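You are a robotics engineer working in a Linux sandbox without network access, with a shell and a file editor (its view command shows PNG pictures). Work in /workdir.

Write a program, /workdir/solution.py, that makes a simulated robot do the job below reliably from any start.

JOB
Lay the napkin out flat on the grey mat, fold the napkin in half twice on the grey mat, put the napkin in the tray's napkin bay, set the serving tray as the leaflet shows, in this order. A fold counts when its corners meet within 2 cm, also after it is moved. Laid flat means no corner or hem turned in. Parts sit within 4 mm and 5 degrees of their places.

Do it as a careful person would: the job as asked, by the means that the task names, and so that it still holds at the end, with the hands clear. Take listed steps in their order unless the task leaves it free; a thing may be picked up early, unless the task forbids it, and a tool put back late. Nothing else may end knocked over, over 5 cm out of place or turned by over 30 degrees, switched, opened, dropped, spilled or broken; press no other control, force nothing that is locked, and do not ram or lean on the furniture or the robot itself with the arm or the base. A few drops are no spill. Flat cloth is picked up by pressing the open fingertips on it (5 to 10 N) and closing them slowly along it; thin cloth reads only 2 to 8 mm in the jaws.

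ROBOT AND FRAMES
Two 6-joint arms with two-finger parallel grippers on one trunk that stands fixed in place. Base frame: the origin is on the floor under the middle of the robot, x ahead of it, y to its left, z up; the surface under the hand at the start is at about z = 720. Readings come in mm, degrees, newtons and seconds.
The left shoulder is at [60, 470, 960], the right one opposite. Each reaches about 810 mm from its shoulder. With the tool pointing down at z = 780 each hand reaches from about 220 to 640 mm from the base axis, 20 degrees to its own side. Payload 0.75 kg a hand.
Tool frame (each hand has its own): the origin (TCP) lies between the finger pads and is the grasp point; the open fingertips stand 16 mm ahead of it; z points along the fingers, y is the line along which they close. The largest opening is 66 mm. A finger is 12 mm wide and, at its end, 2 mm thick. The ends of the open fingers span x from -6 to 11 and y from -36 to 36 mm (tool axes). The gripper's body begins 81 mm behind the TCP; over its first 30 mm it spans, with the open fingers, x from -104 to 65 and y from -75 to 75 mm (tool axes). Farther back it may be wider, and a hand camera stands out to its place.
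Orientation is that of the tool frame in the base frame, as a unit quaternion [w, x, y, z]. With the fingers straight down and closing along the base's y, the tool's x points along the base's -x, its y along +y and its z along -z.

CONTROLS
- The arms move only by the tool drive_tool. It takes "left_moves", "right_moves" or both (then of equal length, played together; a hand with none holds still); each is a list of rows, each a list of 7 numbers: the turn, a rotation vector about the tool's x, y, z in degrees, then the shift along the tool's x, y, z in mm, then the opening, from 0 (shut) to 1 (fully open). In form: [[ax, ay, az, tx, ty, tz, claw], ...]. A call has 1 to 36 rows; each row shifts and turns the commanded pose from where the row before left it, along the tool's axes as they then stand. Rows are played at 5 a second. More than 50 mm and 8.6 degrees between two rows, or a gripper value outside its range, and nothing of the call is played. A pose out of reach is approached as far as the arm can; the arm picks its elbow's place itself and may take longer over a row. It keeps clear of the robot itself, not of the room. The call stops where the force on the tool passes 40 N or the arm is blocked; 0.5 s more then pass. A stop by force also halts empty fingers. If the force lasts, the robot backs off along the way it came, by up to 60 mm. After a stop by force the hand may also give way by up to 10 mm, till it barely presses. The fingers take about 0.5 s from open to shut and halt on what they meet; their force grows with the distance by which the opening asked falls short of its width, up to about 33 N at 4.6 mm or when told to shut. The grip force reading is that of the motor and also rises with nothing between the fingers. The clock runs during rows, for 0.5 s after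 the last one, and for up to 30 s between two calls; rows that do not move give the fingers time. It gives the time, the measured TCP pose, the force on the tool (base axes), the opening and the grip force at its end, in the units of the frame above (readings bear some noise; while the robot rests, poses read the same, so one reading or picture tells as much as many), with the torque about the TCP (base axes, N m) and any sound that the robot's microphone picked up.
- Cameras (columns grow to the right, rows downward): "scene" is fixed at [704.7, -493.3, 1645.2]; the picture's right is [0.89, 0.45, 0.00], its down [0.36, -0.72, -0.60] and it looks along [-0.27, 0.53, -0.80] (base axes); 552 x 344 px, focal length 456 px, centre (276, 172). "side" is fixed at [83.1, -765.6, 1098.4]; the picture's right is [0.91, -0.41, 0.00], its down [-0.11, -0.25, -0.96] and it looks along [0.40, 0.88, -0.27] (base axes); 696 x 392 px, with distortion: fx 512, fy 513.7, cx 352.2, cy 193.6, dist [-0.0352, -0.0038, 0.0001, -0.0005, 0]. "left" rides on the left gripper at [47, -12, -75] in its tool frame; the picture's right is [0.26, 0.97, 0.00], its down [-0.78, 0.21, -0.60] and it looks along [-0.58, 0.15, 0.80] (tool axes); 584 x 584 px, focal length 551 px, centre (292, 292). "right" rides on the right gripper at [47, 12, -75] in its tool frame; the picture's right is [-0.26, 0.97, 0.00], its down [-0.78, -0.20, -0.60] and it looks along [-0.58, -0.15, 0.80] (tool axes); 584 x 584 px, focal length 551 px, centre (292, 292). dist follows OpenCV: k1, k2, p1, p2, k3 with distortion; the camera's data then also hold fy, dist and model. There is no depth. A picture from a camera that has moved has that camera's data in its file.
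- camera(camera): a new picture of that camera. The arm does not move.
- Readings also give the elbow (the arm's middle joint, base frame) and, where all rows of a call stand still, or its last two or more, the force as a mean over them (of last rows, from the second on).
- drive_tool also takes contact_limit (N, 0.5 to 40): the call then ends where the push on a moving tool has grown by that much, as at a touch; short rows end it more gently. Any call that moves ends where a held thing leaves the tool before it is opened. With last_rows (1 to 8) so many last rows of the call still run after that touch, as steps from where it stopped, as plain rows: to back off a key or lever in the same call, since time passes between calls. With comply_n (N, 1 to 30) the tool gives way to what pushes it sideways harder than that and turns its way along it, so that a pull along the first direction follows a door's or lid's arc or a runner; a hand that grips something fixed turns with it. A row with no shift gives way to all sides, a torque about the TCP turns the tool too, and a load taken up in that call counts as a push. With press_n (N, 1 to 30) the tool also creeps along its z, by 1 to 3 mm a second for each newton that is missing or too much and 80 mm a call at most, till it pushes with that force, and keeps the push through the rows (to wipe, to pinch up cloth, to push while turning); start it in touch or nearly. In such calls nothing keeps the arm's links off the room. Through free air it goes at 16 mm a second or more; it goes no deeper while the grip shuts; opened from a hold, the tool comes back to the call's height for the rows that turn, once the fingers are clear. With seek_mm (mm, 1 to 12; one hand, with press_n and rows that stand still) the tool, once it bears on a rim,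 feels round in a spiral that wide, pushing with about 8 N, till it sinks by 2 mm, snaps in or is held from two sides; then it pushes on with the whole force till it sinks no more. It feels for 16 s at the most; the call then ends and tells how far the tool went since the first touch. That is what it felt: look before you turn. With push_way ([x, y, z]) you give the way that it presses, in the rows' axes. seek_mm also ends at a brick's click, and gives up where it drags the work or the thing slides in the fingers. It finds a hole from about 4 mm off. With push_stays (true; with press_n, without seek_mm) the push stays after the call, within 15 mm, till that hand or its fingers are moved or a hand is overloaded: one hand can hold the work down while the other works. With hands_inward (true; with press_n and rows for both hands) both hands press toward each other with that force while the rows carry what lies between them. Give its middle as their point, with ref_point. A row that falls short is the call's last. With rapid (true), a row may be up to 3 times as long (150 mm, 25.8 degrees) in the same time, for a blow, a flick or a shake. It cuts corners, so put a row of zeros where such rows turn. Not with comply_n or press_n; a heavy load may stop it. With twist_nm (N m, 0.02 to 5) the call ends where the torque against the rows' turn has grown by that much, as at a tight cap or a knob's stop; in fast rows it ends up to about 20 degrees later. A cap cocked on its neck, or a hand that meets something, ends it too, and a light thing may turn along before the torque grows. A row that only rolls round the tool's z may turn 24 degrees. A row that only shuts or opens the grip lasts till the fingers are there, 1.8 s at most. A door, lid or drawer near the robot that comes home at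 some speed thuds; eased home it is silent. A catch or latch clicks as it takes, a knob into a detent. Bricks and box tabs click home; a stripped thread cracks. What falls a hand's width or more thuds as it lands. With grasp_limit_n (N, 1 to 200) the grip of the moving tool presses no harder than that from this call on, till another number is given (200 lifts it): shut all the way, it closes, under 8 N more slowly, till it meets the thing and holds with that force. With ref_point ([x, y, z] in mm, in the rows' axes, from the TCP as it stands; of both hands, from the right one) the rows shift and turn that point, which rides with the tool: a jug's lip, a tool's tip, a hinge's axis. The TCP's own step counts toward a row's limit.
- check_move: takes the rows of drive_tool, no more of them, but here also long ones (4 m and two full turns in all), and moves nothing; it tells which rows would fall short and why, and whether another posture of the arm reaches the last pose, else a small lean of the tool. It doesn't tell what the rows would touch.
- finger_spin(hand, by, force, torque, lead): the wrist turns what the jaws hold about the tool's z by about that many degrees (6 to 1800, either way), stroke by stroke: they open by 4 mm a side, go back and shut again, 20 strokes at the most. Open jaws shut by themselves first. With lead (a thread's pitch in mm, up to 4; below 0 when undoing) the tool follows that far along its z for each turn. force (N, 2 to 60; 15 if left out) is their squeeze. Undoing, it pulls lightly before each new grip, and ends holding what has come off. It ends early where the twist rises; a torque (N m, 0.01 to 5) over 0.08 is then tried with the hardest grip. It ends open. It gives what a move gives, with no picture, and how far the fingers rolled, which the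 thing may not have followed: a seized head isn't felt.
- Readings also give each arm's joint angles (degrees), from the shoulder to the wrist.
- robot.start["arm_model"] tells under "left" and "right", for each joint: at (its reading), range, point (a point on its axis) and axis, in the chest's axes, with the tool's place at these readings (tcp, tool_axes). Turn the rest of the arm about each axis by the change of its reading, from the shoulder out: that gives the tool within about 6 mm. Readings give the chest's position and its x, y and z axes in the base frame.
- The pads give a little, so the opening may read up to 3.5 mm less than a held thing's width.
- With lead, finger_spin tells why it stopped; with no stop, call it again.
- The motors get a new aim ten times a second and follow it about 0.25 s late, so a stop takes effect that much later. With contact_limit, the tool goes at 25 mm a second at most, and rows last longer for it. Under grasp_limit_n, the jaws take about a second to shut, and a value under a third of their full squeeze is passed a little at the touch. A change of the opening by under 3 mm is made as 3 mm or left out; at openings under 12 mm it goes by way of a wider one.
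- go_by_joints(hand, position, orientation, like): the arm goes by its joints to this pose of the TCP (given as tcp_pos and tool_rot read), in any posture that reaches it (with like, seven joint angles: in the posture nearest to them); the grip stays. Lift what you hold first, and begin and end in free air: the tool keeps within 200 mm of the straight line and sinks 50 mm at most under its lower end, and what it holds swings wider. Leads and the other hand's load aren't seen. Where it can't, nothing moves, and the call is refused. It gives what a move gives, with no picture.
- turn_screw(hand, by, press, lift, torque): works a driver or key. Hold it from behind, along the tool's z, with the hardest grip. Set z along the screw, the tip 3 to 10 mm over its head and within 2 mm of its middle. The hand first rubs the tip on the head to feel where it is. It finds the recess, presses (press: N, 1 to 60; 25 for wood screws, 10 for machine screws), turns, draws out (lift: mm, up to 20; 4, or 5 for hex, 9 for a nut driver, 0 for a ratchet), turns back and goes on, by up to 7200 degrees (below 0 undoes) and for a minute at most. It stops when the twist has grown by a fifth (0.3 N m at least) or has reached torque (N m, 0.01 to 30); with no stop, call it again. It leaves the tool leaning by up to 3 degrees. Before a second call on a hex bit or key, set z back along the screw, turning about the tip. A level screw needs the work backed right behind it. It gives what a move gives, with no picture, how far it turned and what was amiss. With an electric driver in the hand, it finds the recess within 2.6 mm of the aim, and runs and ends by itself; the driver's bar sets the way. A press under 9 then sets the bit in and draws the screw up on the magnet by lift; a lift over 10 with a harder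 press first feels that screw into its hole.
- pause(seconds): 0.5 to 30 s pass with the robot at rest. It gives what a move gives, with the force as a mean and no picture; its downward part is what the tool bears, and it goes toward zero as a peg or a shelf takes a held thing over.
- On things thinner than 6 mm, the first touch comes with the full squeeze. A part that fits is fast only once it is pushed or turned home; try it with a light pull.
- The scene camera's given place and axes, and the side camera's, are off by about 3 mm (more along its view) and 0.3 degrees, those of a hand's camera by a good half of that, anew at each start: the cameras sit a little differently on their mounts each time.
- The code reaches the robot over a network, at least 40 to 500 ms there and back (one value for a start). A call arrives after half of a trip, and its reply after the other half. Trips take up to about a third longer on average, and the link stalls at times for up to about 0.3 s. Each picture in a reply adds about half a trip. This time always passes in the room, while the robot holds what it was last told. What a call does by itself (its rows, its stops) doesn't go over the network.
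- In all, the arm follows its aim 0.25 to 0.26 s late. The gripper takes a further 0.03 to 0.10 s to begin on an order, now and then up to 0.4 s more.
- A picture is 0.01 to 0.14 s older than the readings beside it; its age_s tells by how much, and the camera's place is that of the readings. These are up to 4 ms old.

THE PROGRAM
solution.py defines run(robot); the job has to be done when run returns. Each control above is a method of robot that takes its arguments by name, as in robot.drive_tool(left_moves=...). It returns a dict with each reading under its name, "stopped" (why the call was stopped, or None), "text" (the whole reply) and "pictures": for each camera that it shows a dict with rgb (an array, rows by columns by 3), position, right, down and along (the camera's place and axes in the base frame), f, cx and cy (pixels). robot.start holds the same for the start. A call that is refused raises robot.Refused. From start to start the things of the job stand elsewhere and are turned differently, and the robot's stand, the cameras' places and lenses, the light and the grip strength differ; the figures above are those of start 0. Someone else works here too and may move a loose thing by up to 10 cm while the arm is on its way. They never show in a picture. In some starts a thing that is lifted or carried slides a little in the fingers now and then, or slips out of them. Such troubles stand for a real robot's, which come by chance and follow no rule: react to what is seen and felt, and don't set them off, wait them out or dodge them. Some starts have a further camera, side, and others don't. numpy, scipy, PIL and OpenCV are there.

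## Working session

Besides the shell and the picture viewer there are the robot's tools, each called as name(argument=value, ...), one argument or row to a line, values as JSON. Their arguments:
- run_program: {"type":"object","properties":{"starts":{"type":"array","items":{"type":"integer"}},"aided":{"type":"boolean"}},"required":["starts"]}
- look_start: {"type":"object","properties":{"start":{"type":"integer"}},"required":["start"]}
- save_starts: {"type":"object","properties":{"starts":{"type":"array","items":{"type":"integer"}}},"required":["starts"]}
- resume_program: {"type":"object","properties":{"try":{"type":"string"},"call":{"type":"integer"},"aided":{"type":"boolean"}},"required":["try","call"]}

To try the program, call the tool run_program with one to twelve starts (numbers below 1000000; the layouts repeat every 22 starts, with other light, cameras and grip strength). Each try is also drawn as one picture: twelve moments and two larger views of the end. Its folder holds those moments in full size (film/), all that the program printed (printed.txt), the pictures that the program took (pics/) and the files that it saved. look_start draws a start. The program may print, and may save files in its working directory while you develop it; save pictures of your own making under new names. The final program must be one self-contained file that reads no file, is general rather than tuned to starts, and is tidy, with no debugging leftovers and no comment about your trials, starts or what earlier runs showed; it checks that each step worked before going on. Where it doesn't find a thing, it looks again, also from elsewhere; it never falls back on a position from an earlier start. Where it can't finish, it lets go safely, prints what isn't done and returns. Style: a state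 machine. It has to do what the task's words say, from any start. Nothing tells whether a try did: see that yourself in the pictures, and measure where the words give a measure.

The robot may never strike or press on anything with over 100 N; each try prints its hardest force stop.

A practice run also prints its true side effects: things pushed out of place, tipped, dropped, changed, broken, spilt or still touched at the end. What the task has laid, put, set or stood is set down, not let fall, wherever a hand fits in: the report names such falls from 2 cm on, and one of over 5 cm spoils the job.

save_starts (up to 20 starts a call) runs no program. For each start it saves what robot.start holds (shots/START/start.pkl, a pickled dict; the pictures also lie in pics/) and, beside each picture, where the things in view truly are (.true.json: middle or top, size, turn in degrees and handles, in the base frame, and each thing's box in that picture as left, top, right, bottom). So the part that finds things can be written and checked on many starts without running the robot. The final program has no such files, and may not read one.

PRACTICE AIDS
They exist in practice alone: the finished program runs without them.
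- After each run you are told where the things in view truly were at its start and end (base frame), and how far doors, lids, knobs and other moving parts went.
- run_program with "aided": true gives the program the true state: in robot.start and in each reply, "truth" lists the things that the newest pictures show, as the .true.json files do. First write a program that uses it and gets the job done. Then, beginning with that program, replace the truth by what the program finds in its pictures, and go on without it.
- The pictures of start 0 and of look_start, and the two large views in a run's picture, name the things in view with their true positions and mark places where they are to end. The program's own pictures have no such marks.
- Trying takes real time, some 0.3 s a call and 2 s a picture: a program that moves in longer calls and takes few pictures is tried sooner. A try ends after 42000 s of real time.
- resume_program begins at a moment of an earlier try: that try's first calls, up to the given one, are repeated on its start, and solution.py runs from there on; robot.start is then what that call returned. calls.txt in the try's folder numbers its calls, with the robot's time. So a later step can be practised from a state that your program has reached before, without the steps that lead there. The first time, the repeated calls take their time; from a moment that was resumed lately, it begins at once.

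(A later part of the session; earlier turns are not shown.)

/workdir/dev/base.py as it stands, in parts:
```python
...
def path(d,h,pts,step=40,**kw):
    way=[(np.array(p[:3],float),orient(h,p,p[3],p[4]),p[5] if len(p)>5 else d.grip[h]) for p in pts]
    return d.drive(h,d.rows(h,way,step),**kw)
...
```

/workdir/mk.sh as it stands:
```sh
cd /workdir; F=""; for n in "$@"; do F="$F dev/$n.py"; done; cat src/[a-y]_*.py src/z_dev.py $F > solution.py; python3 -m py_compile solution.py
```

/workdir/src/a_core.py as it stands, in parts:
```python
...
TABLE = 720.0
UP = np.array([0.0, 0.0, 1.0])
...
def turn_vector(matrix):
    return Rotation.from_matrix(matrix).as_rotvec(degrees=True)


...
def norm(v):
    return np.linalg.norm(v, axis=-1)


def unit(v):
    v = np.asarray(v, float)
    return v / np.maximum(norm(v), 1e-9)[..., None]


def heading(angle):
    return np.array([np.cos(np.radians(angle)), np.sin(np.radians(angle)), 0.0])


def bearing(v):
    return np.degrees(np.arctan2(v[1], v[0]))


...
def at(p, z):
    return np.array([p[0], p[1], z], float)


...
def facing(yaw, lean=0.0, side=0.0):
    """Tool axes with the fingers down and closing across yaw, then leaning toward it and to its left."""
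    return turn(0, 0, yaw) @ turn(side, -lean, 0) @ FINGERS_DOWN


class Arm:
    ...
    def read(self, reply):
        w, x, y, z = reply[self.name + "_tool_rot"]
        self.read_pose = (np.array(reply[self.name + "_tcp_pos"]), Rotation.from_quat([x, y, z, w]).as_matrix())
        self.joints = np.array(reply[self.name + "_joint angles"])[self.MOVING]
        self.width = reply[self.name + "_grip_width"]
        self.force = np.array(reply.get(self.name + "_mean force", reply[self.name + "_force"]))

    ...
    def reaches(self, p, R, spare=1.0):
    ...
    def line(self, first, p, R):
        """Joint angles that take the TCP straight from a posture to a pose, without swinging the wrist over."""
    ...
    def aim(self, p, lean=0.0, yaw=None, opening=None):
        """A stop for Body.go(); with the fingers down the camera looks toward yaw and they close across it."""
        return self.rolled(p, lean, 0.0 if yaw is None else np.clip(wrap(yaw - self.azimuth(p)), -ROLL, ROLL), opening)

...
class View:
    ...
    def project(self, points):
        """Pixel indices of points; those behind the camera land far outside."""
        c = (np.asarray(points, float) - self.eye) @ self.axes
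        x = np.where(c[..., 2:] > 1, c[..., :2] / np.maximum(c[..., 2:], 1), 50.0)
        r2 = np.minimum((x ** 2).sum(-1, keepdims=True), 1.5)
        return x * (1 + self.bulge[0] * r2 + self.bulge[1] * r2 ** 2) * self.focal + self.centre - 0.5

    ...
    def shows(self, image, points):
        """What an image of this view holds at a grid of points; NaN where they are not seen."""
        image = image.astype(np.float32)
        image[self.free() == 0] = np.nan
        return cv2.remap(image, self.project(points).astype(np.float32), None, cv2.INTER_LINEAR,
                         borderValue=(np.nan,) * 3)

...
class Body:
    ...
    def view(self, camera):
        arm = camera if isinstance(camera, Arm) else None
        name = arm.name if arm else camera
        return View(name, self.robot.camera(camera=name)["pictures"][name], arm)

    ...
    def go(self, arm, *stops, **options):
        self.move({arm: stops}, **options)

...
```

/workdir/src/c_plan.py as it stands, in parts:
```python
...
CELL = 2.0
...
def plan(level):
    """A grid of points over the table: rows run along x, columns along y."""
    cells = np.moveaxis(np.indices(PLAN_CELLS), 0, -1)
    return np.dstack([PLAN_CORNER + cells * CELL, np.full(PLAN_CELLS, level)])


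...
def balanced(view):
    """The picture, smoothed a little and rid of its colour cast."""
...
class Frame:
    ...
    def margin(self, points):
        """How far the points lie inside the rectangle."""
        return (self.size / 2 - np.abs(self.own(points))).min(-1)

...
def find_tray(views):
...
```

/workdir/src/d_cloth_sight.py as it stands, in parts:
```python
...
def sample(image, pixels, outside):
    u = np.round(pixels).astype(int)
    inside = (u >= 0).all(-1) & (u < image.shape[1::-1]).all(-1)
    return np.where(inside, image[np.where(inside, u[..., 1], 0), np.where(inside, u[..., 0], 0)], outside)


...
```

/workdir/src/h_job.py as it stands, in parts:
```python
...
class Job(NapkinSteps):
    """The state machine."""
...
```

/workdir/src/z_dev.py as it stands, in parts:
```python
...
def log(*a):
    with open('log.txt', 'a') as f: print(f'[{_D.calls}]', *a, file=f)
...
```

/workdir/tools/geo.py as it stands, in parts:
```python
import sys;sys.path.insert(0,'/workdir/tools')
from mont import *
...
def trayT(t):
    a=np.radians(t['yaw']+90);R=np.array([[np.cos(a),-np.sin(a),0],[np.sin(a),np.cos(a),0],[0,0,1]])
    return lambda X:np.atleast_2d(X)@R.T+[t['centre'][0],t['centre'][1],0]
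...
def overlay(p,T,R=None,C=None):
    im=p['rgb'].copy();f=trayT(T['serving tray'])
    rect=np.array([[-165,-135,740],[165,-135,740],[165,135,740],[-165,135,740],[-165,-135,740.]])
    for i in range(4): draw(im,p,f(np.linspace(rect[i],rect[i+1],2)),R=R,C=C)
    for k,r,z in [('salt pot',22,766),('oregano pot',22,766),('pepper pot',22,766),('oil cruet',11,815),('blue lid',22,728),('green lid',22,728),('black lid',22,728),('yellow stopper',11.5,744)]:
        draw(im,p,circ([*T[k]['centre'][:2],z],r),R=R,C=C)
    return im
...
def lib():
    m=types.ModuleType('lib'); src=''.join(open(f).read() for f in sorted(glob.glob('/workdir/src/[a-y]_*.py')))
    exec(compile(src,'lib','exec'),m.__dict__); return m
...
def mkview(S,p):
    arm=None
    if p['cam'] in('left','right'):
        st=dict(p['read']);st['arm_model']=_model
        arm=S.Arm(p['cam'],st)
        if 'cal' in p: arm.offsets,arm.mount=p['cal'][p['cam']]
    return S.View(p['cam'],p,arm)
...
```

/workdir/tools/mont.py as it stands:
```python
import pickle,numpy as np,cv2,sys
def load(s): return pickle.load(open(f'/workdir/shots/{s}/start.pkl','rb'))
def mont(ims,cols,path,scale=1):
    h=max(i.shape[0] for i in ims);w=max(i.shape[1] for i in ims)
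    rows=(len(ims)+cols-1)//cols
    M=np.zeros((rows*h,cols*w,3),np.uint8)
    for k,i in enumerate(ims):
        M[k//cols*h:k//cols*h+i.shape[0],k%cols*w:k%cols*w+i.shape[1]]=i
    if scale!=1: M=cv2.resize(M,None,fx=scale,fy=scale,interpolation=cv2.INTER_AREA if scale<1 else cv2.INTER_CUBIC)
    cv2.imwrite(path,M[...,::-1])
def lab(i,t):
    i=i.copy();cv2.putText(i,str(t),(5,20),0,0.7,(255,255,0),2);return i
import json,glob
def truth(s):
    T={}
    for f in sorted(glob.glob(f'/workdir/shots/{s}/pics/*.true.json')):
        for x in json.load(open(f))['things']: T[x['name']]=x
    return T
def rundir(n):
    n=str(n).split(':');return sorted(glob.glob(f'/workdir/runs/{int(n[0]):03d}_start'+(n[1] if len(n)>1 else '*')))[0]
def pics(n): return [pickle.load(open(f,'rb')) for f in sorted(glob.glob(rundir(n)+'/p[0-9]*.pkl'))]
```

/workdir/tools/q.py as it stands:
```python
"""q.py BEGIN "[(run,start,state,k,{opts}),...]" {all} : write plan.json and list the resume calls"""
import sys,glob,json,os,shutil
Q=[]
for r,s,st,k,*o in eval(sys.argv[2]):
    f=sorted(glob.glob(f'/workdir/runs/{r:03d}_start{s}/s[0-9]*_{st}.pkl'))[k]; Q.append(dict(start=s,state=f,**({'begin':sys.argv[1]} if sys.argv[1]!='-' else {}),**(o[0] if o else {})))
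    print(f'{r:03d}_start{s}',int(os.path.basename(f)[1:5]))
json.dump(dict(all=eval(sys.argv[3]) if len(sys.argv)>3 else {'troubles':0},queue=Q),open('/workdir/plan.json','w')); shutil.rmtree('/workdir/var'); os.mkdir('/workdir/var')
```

View /workdir/view/m.png

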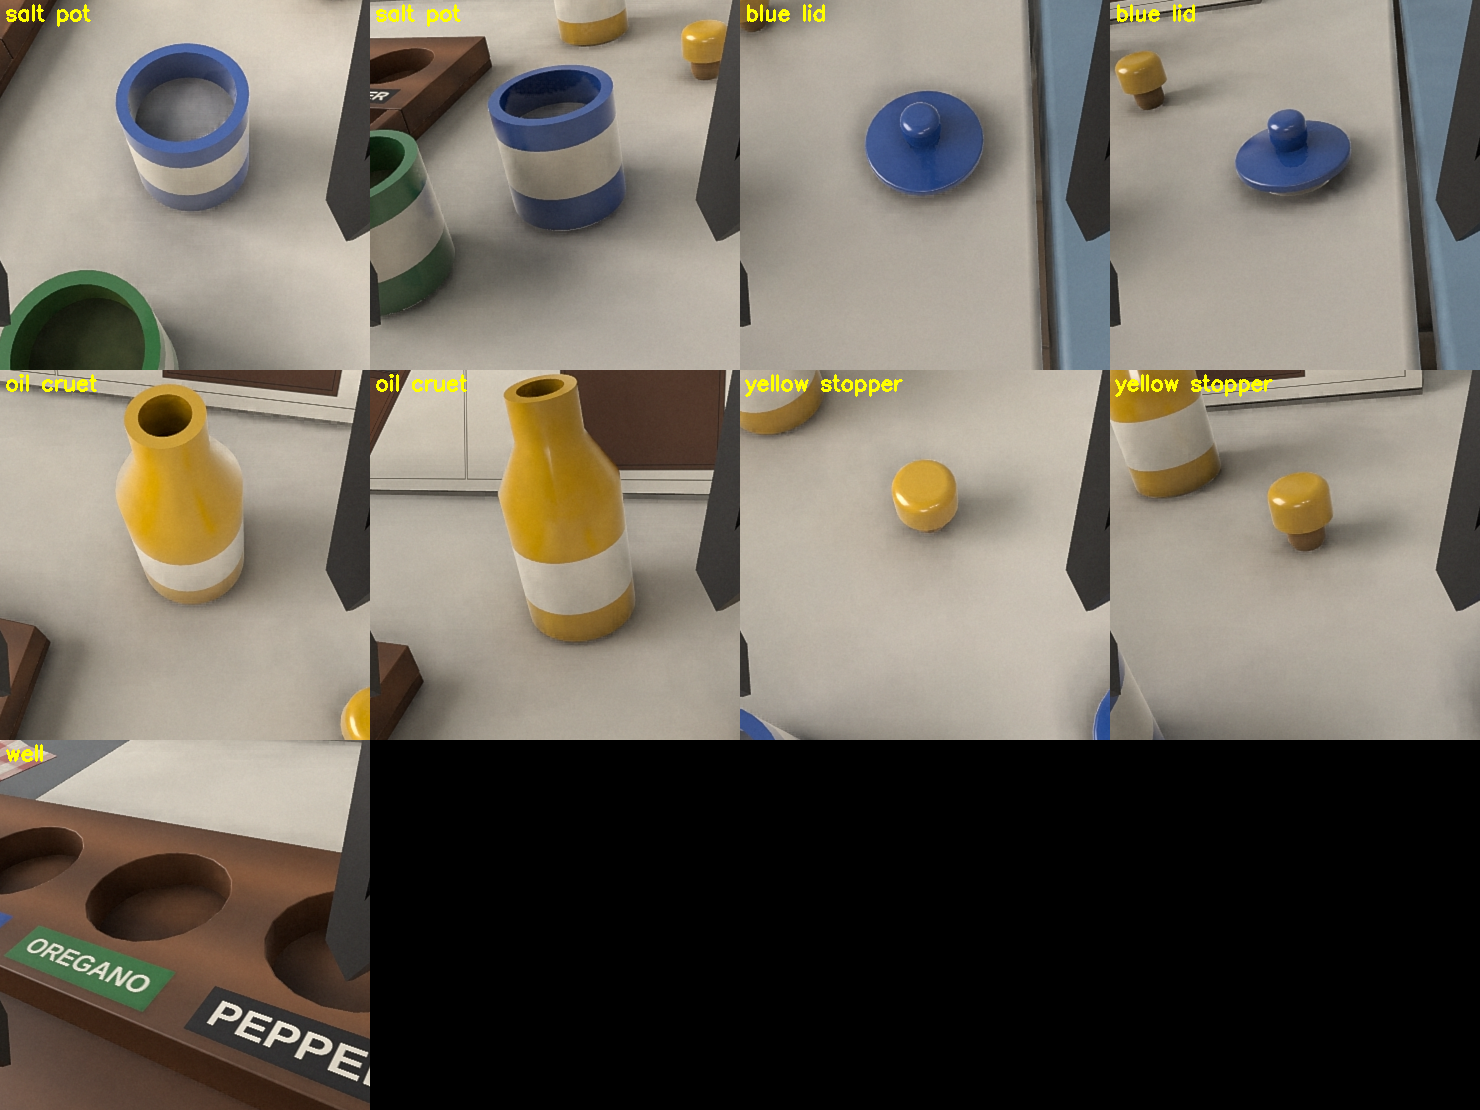

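```bash
cd /workdir && cat > src/e_part_sight.py <<'E'


# ------------------------------------------------ seeing the parts and wells

class Shape:
    """An upright round thing. Its profile bounds it; rims are circles seen whole, bands only from the front."""

    def __init__(self, profile, rims=(), bands=()):
        self.profile, self.rims, self.bands = np.array(profile, float), rims, bands
        self.radius, self.height = self.profile.max(0)

    @staticmethod
    def circle(radius, height, first=0.0, last=360.0):
        return np.array([heading(angle) * radius + height * UP for angle in np.linspace(first, last, 40)])

    def edges(self, view, foot):
        """Points on the edges that a view shows of it, and the way across them in the picture."""
        rings = np.concatenate([self.circle(*point) for point in self.profile])
        hull = cv2.convexHull(view.project(foot + rings).astype(np.float32), returnPoints=False).ravel()
        hull, front = rings[[*hull, hull[0]]], bearing(view.eye - foot)
        run = np.concatenate([[0], np.cumsum(norm(np.diff(hull, axis=0)))])
        curves = [np.column_stack([np.interp(np.linspace(0, run[-1], 90), run, column) for column in hull.T])]
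        curves += [self.circle(*rim) for rim in self.rims] + [self.circle(*band, front - 70, front + 70)[::2] for band in self.bands]
        along = np.concatenate([np.gradient(view.project(foot + curve), axis=0) for curve in curves])
        return np.concatenate(curves), unit(along[:, ::-1] * [1, -1])

    def fit(self, view, foot, span=12.0):
        """Where it stands, up to span from foot, and the share of its edges that the view shows there."""
        image, free = np.log(view.rgb.astype(np.float32) + 25), view.free()
        for step, count, depths in ((2.0, int(span / 2), 0), (0.9, 3, 3), (0.35, 3, 3), (0.35, 1, 2)):
            blur = max(1.0, 0.55 * step * view.focal[0] / norm(foot + self.height * UP - view.eye))
            smooth = cv2.GaussianBlur(image, (0, 0), blur)
            slopes = np.stack(np.gradient(smooth, axis=(1, 0)), -1) * blur * free[..., None, None]
            points, across = self.edges(view, foot)
            shifts = np.mgrid[-count:count + 1, -count:count + 1, -depths:depths + 1].reshape(3, -1).T
            ray = unit(foot + points.mean(0) - view.eye)
            feet = foot + step * shifts @ np.array([[1, 0, 0], [0, 1, 0], 2.5 * ray])
            pixels = view.project(feet[:, None] + points).astype(np.float32)
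            slope = [cv2.remap(slopes[..., axis].copy(), pixels, None, cv2.INTER_LINEAR) * across[:, axis, None] for axis in (0, 1)]
            strength = norm(slope[0] + slope[1])
            best = np.argmax((strength / (strength + 0.12)).sum(1))
            foot, seen = feet[best], sample(free, pixels[best], 0) > 0
        return foot, np.sum(strength[best] > 0.03) / max(seen.sum(), 0.5 * len(seen))


POT = Shape([(22, 0), (22, 46)], [(22, 46), (17.5, 46)], [(22, 36), (22, 12)])
CRUET = Shape([(22, 0), (22, 58), (11, 80), (11, 95)], [(11, 95), (7, 95)], [(22, 36), (22, 12)])
LID = Shape([(22, 6), (22, 8)], [(22, 7)])
STOPPER = Shape([(11.5, 12), (11.5, 23), (9, 26)])
WELL = Shape([(23.5, 14)], [], [])
E
cat > tools/dims.py <<'E'
import sys;sys.path.insert(0,'/workdir/tools')
from geo import *
from scipy.optimize import minimize
S=lib(); P=pics('162:6'); V=[mkview(S,p) for p in P]
def draw(v,sh,foot,z=3):
    u=v.project(foot+sh.edges(v,foot)[0]); c=u.mean(0).astype(int); h=125 if sh.height<60 else 150
    im=cv2.resize(np.pad(v.rgb,((h,h),(h,h),(0,0)))[c[1]:c[1]+2*h,c[0]:c[0]+2*h],(400,400),interpolation=cv2.INTER_CUBIC)
    for q in (u-c+h+0.5)*200/h: cv2.circle(im,tuple(int(x) for x in q),1,(255,0,0),-1)
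    return im[::-1,::-1]
def cost(sh,foot,vs,G):
    t=0
    for v,g in zip(vs,G):
        pts,ac=sh.edges(v,foot); px=v.project(foot+pts)[None].astype(np.float32)
        s=S.norm(sum(cv2.remap(g[a],px,None,cv2.INTER_LINEAR)*ac[:,a,None] for a in(0,1))); t+=(s/(s+0.12)).mean()
    return -t
M={'pot':((0,1),'salt pot',lambda a:S.Shape([(a[4],0),(22,46)],[(22,46),(a[0],46)],[(22,a[1]),(22,a[2])]),[17.5,36,12,0,22]),
 'lid':((2,3),'blue lid',lambda a:S.Shape([(22,a[0]),(22,a[1])],[],[]),[6,8]),
 'cruet':((4,5),'oil cruet',lambda a:S.Shape([(22,0),(22,a[0]),(a[1],80),(a[1],95)],[(a[1],95),(a[2],95)],[(22,a[3]),(22,a[4])]),[58,11,7,36,12]),
 'stopper':((6,7),'yellow stopper',lambda a:S.Shape([(a[3],a[0]),(a[3],a[1]),(a[2],26)]),[12,23,9,11.5]),
 'well':((8,),None,lambda a:S.Shape([(a[0],14)]),[23.5])}
ims=[];T=truth(6)
for k,(idx,name,mk,a0) in M.items():
    vs=[V[i] for i in idx]; c=S.at(T[name]['centre'],720) if name else trayT(T['serving tray'])([128,-32,726])[0]
    F=[mk(a0).fit(v,c,16) for v in vs]; print(k,[(f-c,round(q,2)) for f,q in F])
    x=np.r_[np.mean([f for f,_ in F],0),a0]
    for bl in(3,1.2):
        G=[[g.copy() for g in np.gradient(cv2.GaussianBlur(np.log(v.rgb.astype(np.float32)+25),(0,0),bl)*bl,axis=(1,0))] for v in vs]
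        x=minimize(lambda x:cost(mk(x[3:]),x[:3],vs,G),x,method='Nelder-Mead',options=dict(initial_simplex=np.vstack([x,x+np.eye(len(x))]),maxfev=900)).x
    print('   ',x[:3]-c,x[3:]); ims+=[draw(v,mk(x[3:]),x[:3]) for v in vs[-1:]]
mont(ims,5,'/workdir/view/m.png',0.85)
E
python3 tools/dims.py
```

```text
pot [(array([11.22,  1.23,  0.73]), np.float64(0.91)), (array([11.07,  2.7 ,  1.55]), np.float64(0.87))]
    [9.82 0.93 2.33] [17.6  36.48 16.55  0.06 21.09]
lid [(array([12.35,  0.85,  0.31]), np.float64(1.0)), (array([18.65,  4.25,  0.28]), np.float64(0.99))]
    [8.44 0.62 5.05] [8.56 8.56]
cruet [(array([12.4 ,  0.24,  1.14]), np.float64(0.8)), (array([17.16,  4.13, -0.49]), np.float64(0.79))]
    [10.86 -0.21  1.73] [53.65  7.72  7.77 40.54 16.37]
stopper [(array([13.17,  0.4 , -1.88]), np.float64(1.0)), (array([16.39,  2.51, -1.83]), np.float64(1.0))]
    [10.27 -0.09  0.97] [13.13 24.69 10.05 10.99]
well [(array([9.13, 2.6 , 0.49]), np.float64(1.0))]
    [ 9.69  3.27 -0.07] [23.61]
```

View /workdir/view/m.png

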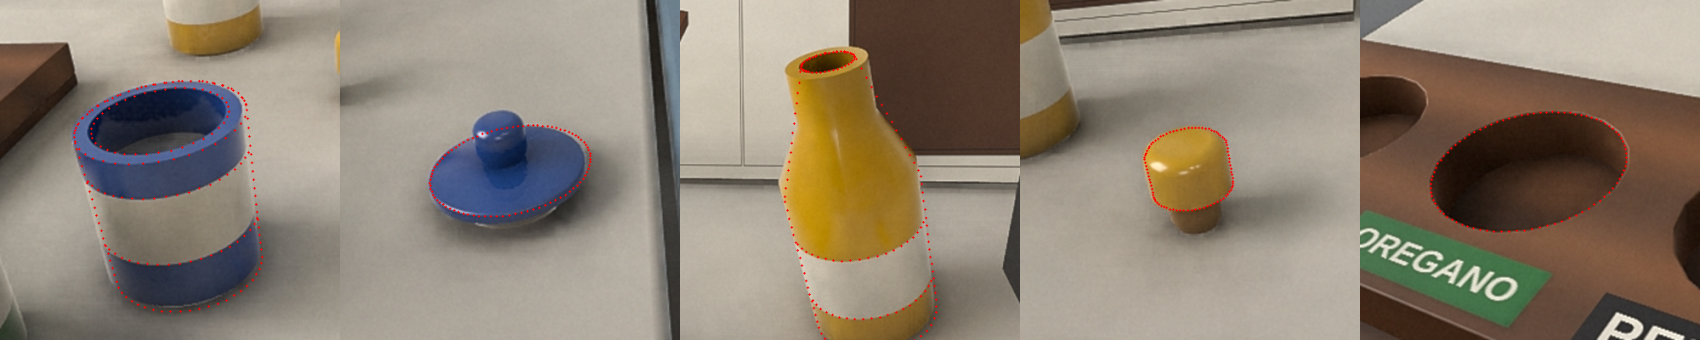

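```bash
cd /workdir && cat > tools/dims2.py <<'E'
import sys;sys.path.insert(0,'/workdir/tools')
from geo import *
S=lib(); P=pics('162:6'); V=[mkview(S,p) for p in P];T=truth(6)
ims=[]
for i,name,H in((1,'salt pot',60),(3,'blue lid',60),(5,'oil cruet',110),(7,'yellow stopper',60)):
    v=V[i]; c=S.at(T[name]['centre'],720)+[11,2.2,1.2]; a=S.unit(np.cross(c-v.eye,S.UP)); k=480/(H+10)
    u,z=np.meshgrid((np.arange(420)-210)/k,H-np.arange(480)/k)
    im=cv2.remap(v.rgb,v.project(c+u[...,None]*a+z[...,None]*S.UP).astype(np.float32),None,cv2.INTER_CUBIC)
    for h in range(0,H,5): cv2.line(im,(0,int((H-h)*k)),(420 if h%10==0 else 20,int((H-h)*k)),(255,0,0),1); cv2.putText(im,str(h),(22,int((H-h)*k)),0,0.4,(255,255,0),1)
    for r in range(-30,31,10): cv2.line(im,(int(210+r*k),0),(int(210+r*k),480),(0,255,0),1)
    ims.append(im); print(name,np.degrees(np.arcsin(S.unit(v.eye-c)[2])),S.norm(v.eye-c))
mont(ims,4,'/workdir/view/m.png')
E
python3 tools/dims2.py
```

```text
salt pot 36.98958852900968 216.53770906064548
blue lid 34.316855370084426 211.66198377062585
oil cruet 41.46317452330796 232.74089530674394
yellow stopper 34.69124992877345 212.08610204746614
```

View /workdir/view/m.png

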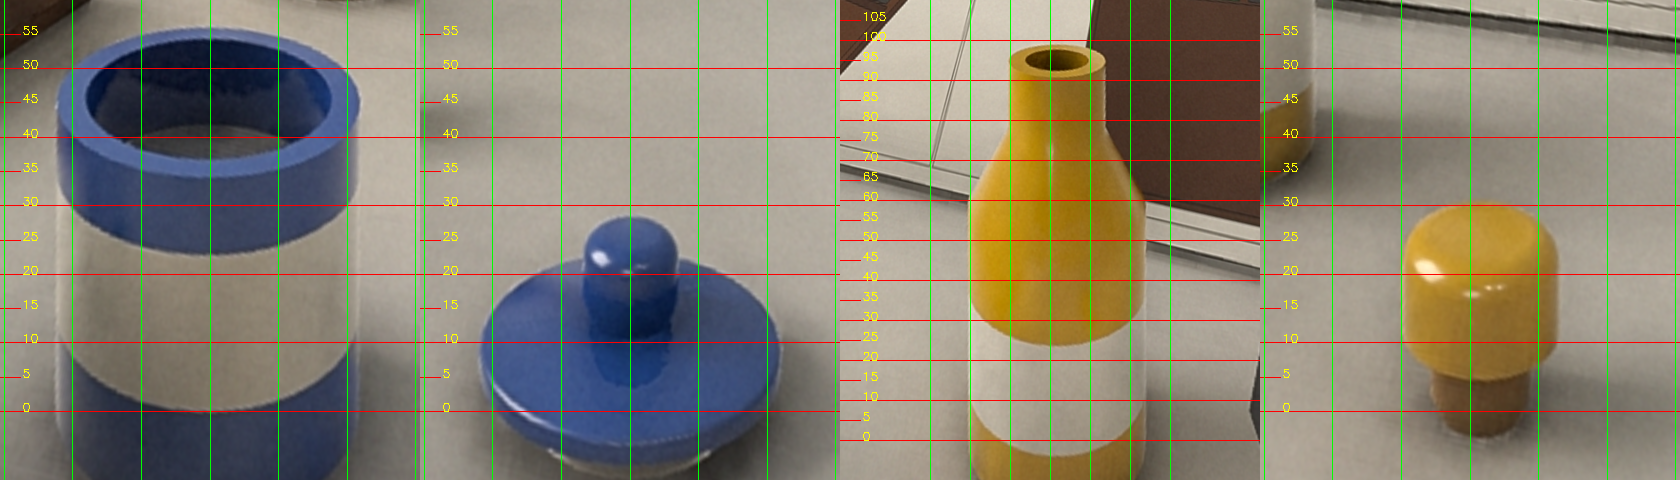

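```bash
cd /workdir && python3 - <<'E'
import sys;sys.path.insert(0,'/workdir/tools')
from geo import *
N=['oil cruet','salt pot','oregano pot','pepper pot','yellow stopper','blue lid','green lid','black lid']
for s in range(40):
    T=truth(s); near=[(n[:5],T[n]['centre'][:2]) for n in N if n in T and T[n]['centre'][0]<262]
    P=np.array([T[n]['centre'][:2] for n in N if n in T]); d=np.linalg.norm(P[:,None]-P,axis=-1)+999*np.eye(len(P))
    if s<22: print(s,near,int(d.min()),end=' | ')
E
cat > dev/x.py <<'E'
def probe(self):
    b, a = self.body, self.right
    b.go(a, a.aim((330, -250, 900), 0))
    for x in (195, 210, 225, 240):
        for y in (-150, -320):
            o = ''
            for yaw, lean in ((0, 0), (0, -15), (0, -30), (0, -40), (90, 0), (90, 25), (135, 20), (135, 35), (165, 30), (-90, 0), (-135, 25)):
                R = facing(yaw, lean); p0, R0 = a.command; p = np.array([x, y, 745.0])
                row = [*turn_vector(R0.T @ R), *(R0.T @ (p - p0)), 0.8]
                r = b.robot.check_move(right_moves=[[float(v) for v in row]])
                t = r['text']; m = __import__('re').search(r'short by ([\d.]+) mm', t)
                o += f' {yaw}/{lean}:{m.group(1) if m else "ok"}{"+" if a.reaches(p, R) else "-"}'
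                if m: last = t
            log(x, y, o)
    log(last)
Job.probe = probe
E
sh mk.sh main x; python3 tools/q.py probe "[(110,6,'hand_over_hem',0,{})]" "{}"
```

```text
0 [('peppe', [219.0, -120.0]), ('black', [228.0, -198.0])] 71 | 1 [] 80 | 2 [] 72 | 3 [] 73 | 4 [] 74 | 5 [] 61 | 6 [('black', [250.0, -316.0])] 85 | 7 [('peppe', [251.0, -245.0])] 69 | 8 [] 74 | 9 [] 82 | 10 [('peppe', [255.0, -151.0])] 77 | 11 [] 73 | 12 [] 68 | 13 [] 69 | 14 [] 67 | 15 [] 67 | 16 [] 82 | 17 [('peppe', [222.0, -200.0]), ('black', [244.0, -303.0])] 68 | 18 [('green', [235.0, -243.0]), ('black', [209.0, -98.0])] 76 | 19 [] 76 | 20 [('black', [252.0, -328.0])] 86 | 21 [] 74 | 110_start6 165
```

resume_program(
  try="110_start6",
  call=165,
)

```text
start 6: the program ran to its end; ended at 331 s after 89 calls; force stops 0; side effects: none; picture: runs/163_start6/film.png
truly, at the start (base frame, mm): napkin middle [356.0, -28.0, 747.0], its own corners [[263.0, 68.0, 727.0], [301.0, -100.0, 727.0], [350.0, -38.0, 797.0], [444.0, 70.0, 727.0]], 21% lying open; grey mat top [518.0, 370.0, 720.0], turned -90.0 degrees; tray's napkin bay top [345.0, -21.0, 726.0], turned -89.0 degrees; serving tray middle [385.0, -20.0, 730.0], turned -89.0 degrees; oil cruet middle [603.0, -199.0, 767.0], turned 83.0 degrees; yellow stopper middle [549.0, -279.0, 733.0], turned 86.0 degrees; salt pot middle [442.0, -247.0, 743.0], turned -38.0 degrees; blue lid middle [480.0, -364.0, 732.0], turned -91.0 degrees; oregano pot middle [357.0, -249.0, 743.0], turned -5.0 degrees; green lid middle [341.0, -349.0, 732.0], turned -11.0 degrees; pepper pot middle [275.0, -221.0, 743.0], turned 3.0 degrees; black lid middle [250.0, -316.0, 732.0], turned 95.0 degrees; caper jar middle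 [443.0, -525.0, 753.0], turned -90.0 degrees; olive oil tin middle [312.0, -525.0, 740.0], turned 0.0 degrees; sea salt box middle [533.0, -520.0, 740.0], turned -86.0 degrees; shipping label middle [593.0, -645.0, 795.0], turned -90.0 degrees
truly, at the end (base frame, mm): napkin middle [497.0, 344.0, 721.0], its own corners [[720.0, 482.0, 721.0], [626.0, 123.0, 721.0], [271.0, 208.0, 721.0], [365.0, 562.0, 721.0]], 98% lying open; grey mat top [518.0, 370.0, 720.0], turned -90.0 degrees; tray's napkin bay top [345.0, -21.0, 726.0], turned -89.0 degrees; serving tray middle [385.0, -20.0, 730.0], turned -89.0 degrees; oil cruet middle [603.0, -199.0, 767.0], turned 83.0 degrees; yellow stopper middle [549.0, -279.0, 733.0], turned 86.0 degrees; salt pot middle [442.0, -247.0, 743.0], turned -38.0 degrees; blue lid middle [480.0, -364.0, 732.0], turned -91.0 degrees; oregano pot middle [357.0, -249.0, 743.0], turned -5.0 degrees; green lid middle [341.0, -349.0, 732.0], turned -11.0 degrees; pepper pot middle [275.0, -221.0, 743.0], turned 3.0 degrees; black lid middle [250.0, -316.0, 732.0], turned 95.0 degrees; olive oil tin middle [312.0, -525.0, 740.0], turned 0.0 degrees; caper jar middle [443.0, -525.0, 753.0], turned -90.0 degrees; sea salt box middle [533.0, -520.0, 740.0], turned -86.0 degrees
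```

```bash
cd /workdir && cat runs/163_start6/log.txt | cut -c1-400
```

```text
[165] options {'start': 6, 'state': '/workdir/runs/110_start6/s0165_hand_over_hem.pkl', 'begin': 'probe'}
[165] == probe t=0 real=0
[177] 195 -150  0/0:28.0- 0/-15:11.0- 0/-30:ok- 0/-40:ok- 90/0:74.0- 90/25:79.0- 135/20:65.0- 135/35:57.0- 165/30:ok- -90/0:68.0- -135/25:60.0-
[188] 195 -320  0/0:28.0- 0/-15:12.0- 0/-30:ok- 0/-40:ok- 90/0:70.0- 90/25:73.0- 135/20:61.0- 135/35:53.0- 165/30:ok- -90/0:64.0- -135/25:59.0-
[199] 210 -150  0/0:27.0- 0/-15:5.0- 0/-30:ok- 0/-40:ok- 90/0:58.0- 90/25:61.0- 135/20:42.0- 135/35:17.0- 165/30:ok- -90/0:56.0- -135/25:34.0-
[210] 210 -320  0/0:26.0- 0/-15:7.0- 0/-30:ok- 0/-40:ok- 90/0:53.0- 90/25:57.0- 135/20:40.0- 135/35:18.0- 165/30:ok- -90/0:52.0- -135/25:32.0-
[221] 225 -150  0/0:19.0- 0/-15:ok- 0/-30:ok- 0/-40:ok- 90/0:28.0- 90/25:35.0- 135/20:ok- 135/35:ok- 165/30:ok- -90/0:34.0- -135/25:20.0-
[232] 225 -320  0/0:19.0- 0/-15:ok- 0/-30:ok- 0/-40:ok- 90/0:27.0- 90/25:33.0- 135/20:ok- 135/35:ok- 165/30:ok- -90/0:32.0- -135/25:4.0-
[243] 240 -150  0/0:ok- 0/-15:ok- 0/-30:ok- 0/-40:ok- 90/0:21.0- 90/25:30.0- 135/20:ok- 135/35:ok- 165/30:ok- -90/0:19.0- -135/25:18.0-
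[254] 240 -320  0/0:4.0- 0/-15:ok- 0/-30:ok- 0/-40:ok- 90/0:21.0- 90/25:30.0- 135/20:ok- 135/35:ok- 165/30:ok- -90/0:19.0- -135/25:ok-
[254] right hand would fall short: row 1 (row 1: the arm would meet the robot's body; short by 19.0 mm and 13.0 degrees; no clear posture reaches the last pose from here; it does with the tool turned by [0.0, 15.0, 0.0] degrees about the base axes)
[254] == end t=314.4 real=19
```

```bash
cd /workdir && python3 - <<'E'
s=open('src/e_part_sight.py').read()
s=s[:s.index('POT = ')]
s+='''POT = Shape([(21, 0), (22, 2), (22, 46)], [(22, 46), (17.8, 46)], [(22, 37), (22, 17)])
CRUET = Shape([(21, 0), (22, 2), (22, 58), (12, 95)], [(12, 95), (8, 95)], [(22, 40), (22, 16)])
LID = Shape([(21.8, 8), (21.8, 10), (20.5, 11.5)])
STOPPER = Shape([(11.3, 12.5), (11.3, 23), (9, 26)])
WELL = Shape([(23.6, 14)])
SECTIONS = {POT: (44, 15, 22), CRUET: (52, 0, 21), LID: (11, 0, 21), STOPPER: (20, 0, 11)}  # height and radii of solid colour


def likeness(view, colour):
    """How much each pixel looks that colour, from 0 to 1."""
    rgb = balanced(view)
    r, g, b = np.moveaxis(rgb / (rgb.sum(-1, keepdims=True) + 20), -1, 0)
    if colour == "black":
        light = rgb.mean(-1) / np.percentile(rgb.mean(-1), 80)
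        return np.clip((0.62 - light) / 0.2, 0, 1) * np.clip((0.14 - np.ptp([r, g, b], axis=0)) / 0.06, 0, 1)
    tint = dict(yellow=(np.minimum(g, r) - b - 0.08) / 0.12, blue=(b - g - 0.04) / 0.09, green=(g - np.maximum(r, b) - 0.02) / 0.08)
    return np.clip(tint[colour], 0, 1)


def find_standing(views, colour, shape, allowed):
    """The best places, among the allowed ones, for a thing of that colour and shape to stand on the table."""
    height, inner, outer = SECTIONS[shape]
    points = plan(TABLE + height)
    shown = np.array([view.shows(likeness(view, colour), points) for view in views])
    evidence = np.nansum(shown, 0) / (np.isfinite(shown).sum(0) + 0.3)
    radii = norm(np.moveaxis(np.mgrid[-18:19, -18:19], 0, -1)) * CELL
    inside, around = (radii >= inner) & (radii <= outer), (radii > outer + 3) & (radii < outer + 10)
    scores = cv2.filter2D(evidence, -1, inside / inside.sum() - 1.3 * around / around.sum())
    scores[~allowed(points)] = -1
    found = []
    for _ in range(3):
        cell = np.unravel_index(scores.argmax(), scores.shape)
        found.append((scores[cell], at(points[cell], TABLE)))
        scores[norm(points - points[cell]) < 40] = -1
    return found
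'''
open('src/e_part_sight.py','w').write(s)
E
cat > tools/pf.py <<'E'
import sys;sys.path.insert(0,'/workdir/tools')
from geo import *
S=lib()
K=[('oil cruet','yellow',S.CRUET),('yellow stopper','yellow',S.STOPPER),('salt pot','blue',S.POT),('blue lid','blue',S.LID),('oregano pot','green',S.POT),('green lid','green',S.LID),('pepper pot','black',S.POT),('black lid','black',S.LID)]
import os
for d in sorted(glob.glob('/workdir/runs/110_start*')):
    s=int(d.split('start')[-1]); P=pics(f'110:{s}')[:16]; cal=pics(f'110:{s}')[17]['cal']; T={}
    for p in P:
        p['cal']=cal
        for t in p['truth']: T[t['name']]=t
    V=[mkview(S,p) for p in P]; tray=S.find_tray(V); V=[V[i] for i in (1,3,5,13)]; o=f'{s:2d}'
    for n,c,sh in K:
        F=S.find_standing(V,c,sh,lambda p:(tray.margin(p)<-15)&(p[...,1]<tray.middle[1]))
        e=[int(S.norm(f[1][:2]-T[n]['centre'][:2])) for f in F]
        o+=f' | {F[0][0]:.2f} {e[0]:3d} {F[1][0]:.2f}'+('' if e[0]<20 else f' BAD{e[1:]}')
    print(o)
E
python3 tools/pf.py
```

```text
 0 | 0.53  12 0.23 | 0.72   5 0.54 | 0.45 360 0.38 BAD[324, 309] | 0.90   5 0.26 | 0.73   5 0.36 | 0.82   5 0.35 | 0.31 300 0.30 BAD[143, 588] | 0.39 234 0.34 BAD[87, 234]
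11 | 0.52  10 0.23 | 0.60   5 0.34 | 0.79   3 0.38 | 0.91   4 0.26 | 0.75   3 0.26 | 0.79   2 0.32 | 0.79   5 0.32 | 0.87   2 0.29
14 | 0.58  13 0.21 | 0.79   3 0.41 | 0.61   7 0.42 | 0.89   5 0.21 | 0.85   5 0.32 | 0.85   5 0.26 | 0.66   4 0.34 | 0.67   7 0.42
16 | 0.56  12 0.25 | 0.69   6 0.53 | 0.79   6 0.32 | 0.89   7 0.26 | 0.79   3 0.35 | 0.84   8 0.29 | 0.81   5 0.35 | 0.83   7 0.36
19 | 0.45  13 0.30 | 0.73   4 0.46 | 0.74   1 0.44 | 0.82   1 0.28 | 0.74   2 0.30 | 0.83   2 0.26 | 0.32  89 0.27 BAD[321, 0] | 0.70   2 0.35
 2 | 0.48   8 0.20 | 0.75   8 0.42 | 0.77   7 0.27 | 0.87   8 0.31 | 0.83   7 0.32 | 0.85   7 0.40 | 0.75   8 0.48 | 0.77   7 0.36
 4 | 0.50   7 0.21 | 0.57   2 0.37 | 0.68   1 0.28 | 0.87   2 0.32 | 0.81   1 0.30 | 0.85   1 0.34 | 0.82   1 0.42 | 0.88   2 0.40
 5 | 0.50  19 0.31 | 0.63   8 0.38 | 0.42 350 0.34 BAD[310, 178] | 0.81  10 0.31 | 0.66   8 0.26 | 0.78  10 0.37 | 0.28 102 0.27 BAD[241, 11] | 0.77   8 0.36
 6 | 0.53   4 0.20 | 0.69  13 0.30 | 0.77  10 0.36 | 0.90  10 0.42 | 0.83  11 0.37 | 0.86   9 0.34 | 0.72  11 0.51 | 0.79  10 0.37
 8 | 0.57  10 0.23 | 0.63   4 0.23 | 0.67   6 0.37 | 0.83   5 0.22 | 0.61   5 0.36 | 0.37 353 0.34 BAD[5, 259] | 0.68   6 0.36 | 0.71   7 0.52
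```

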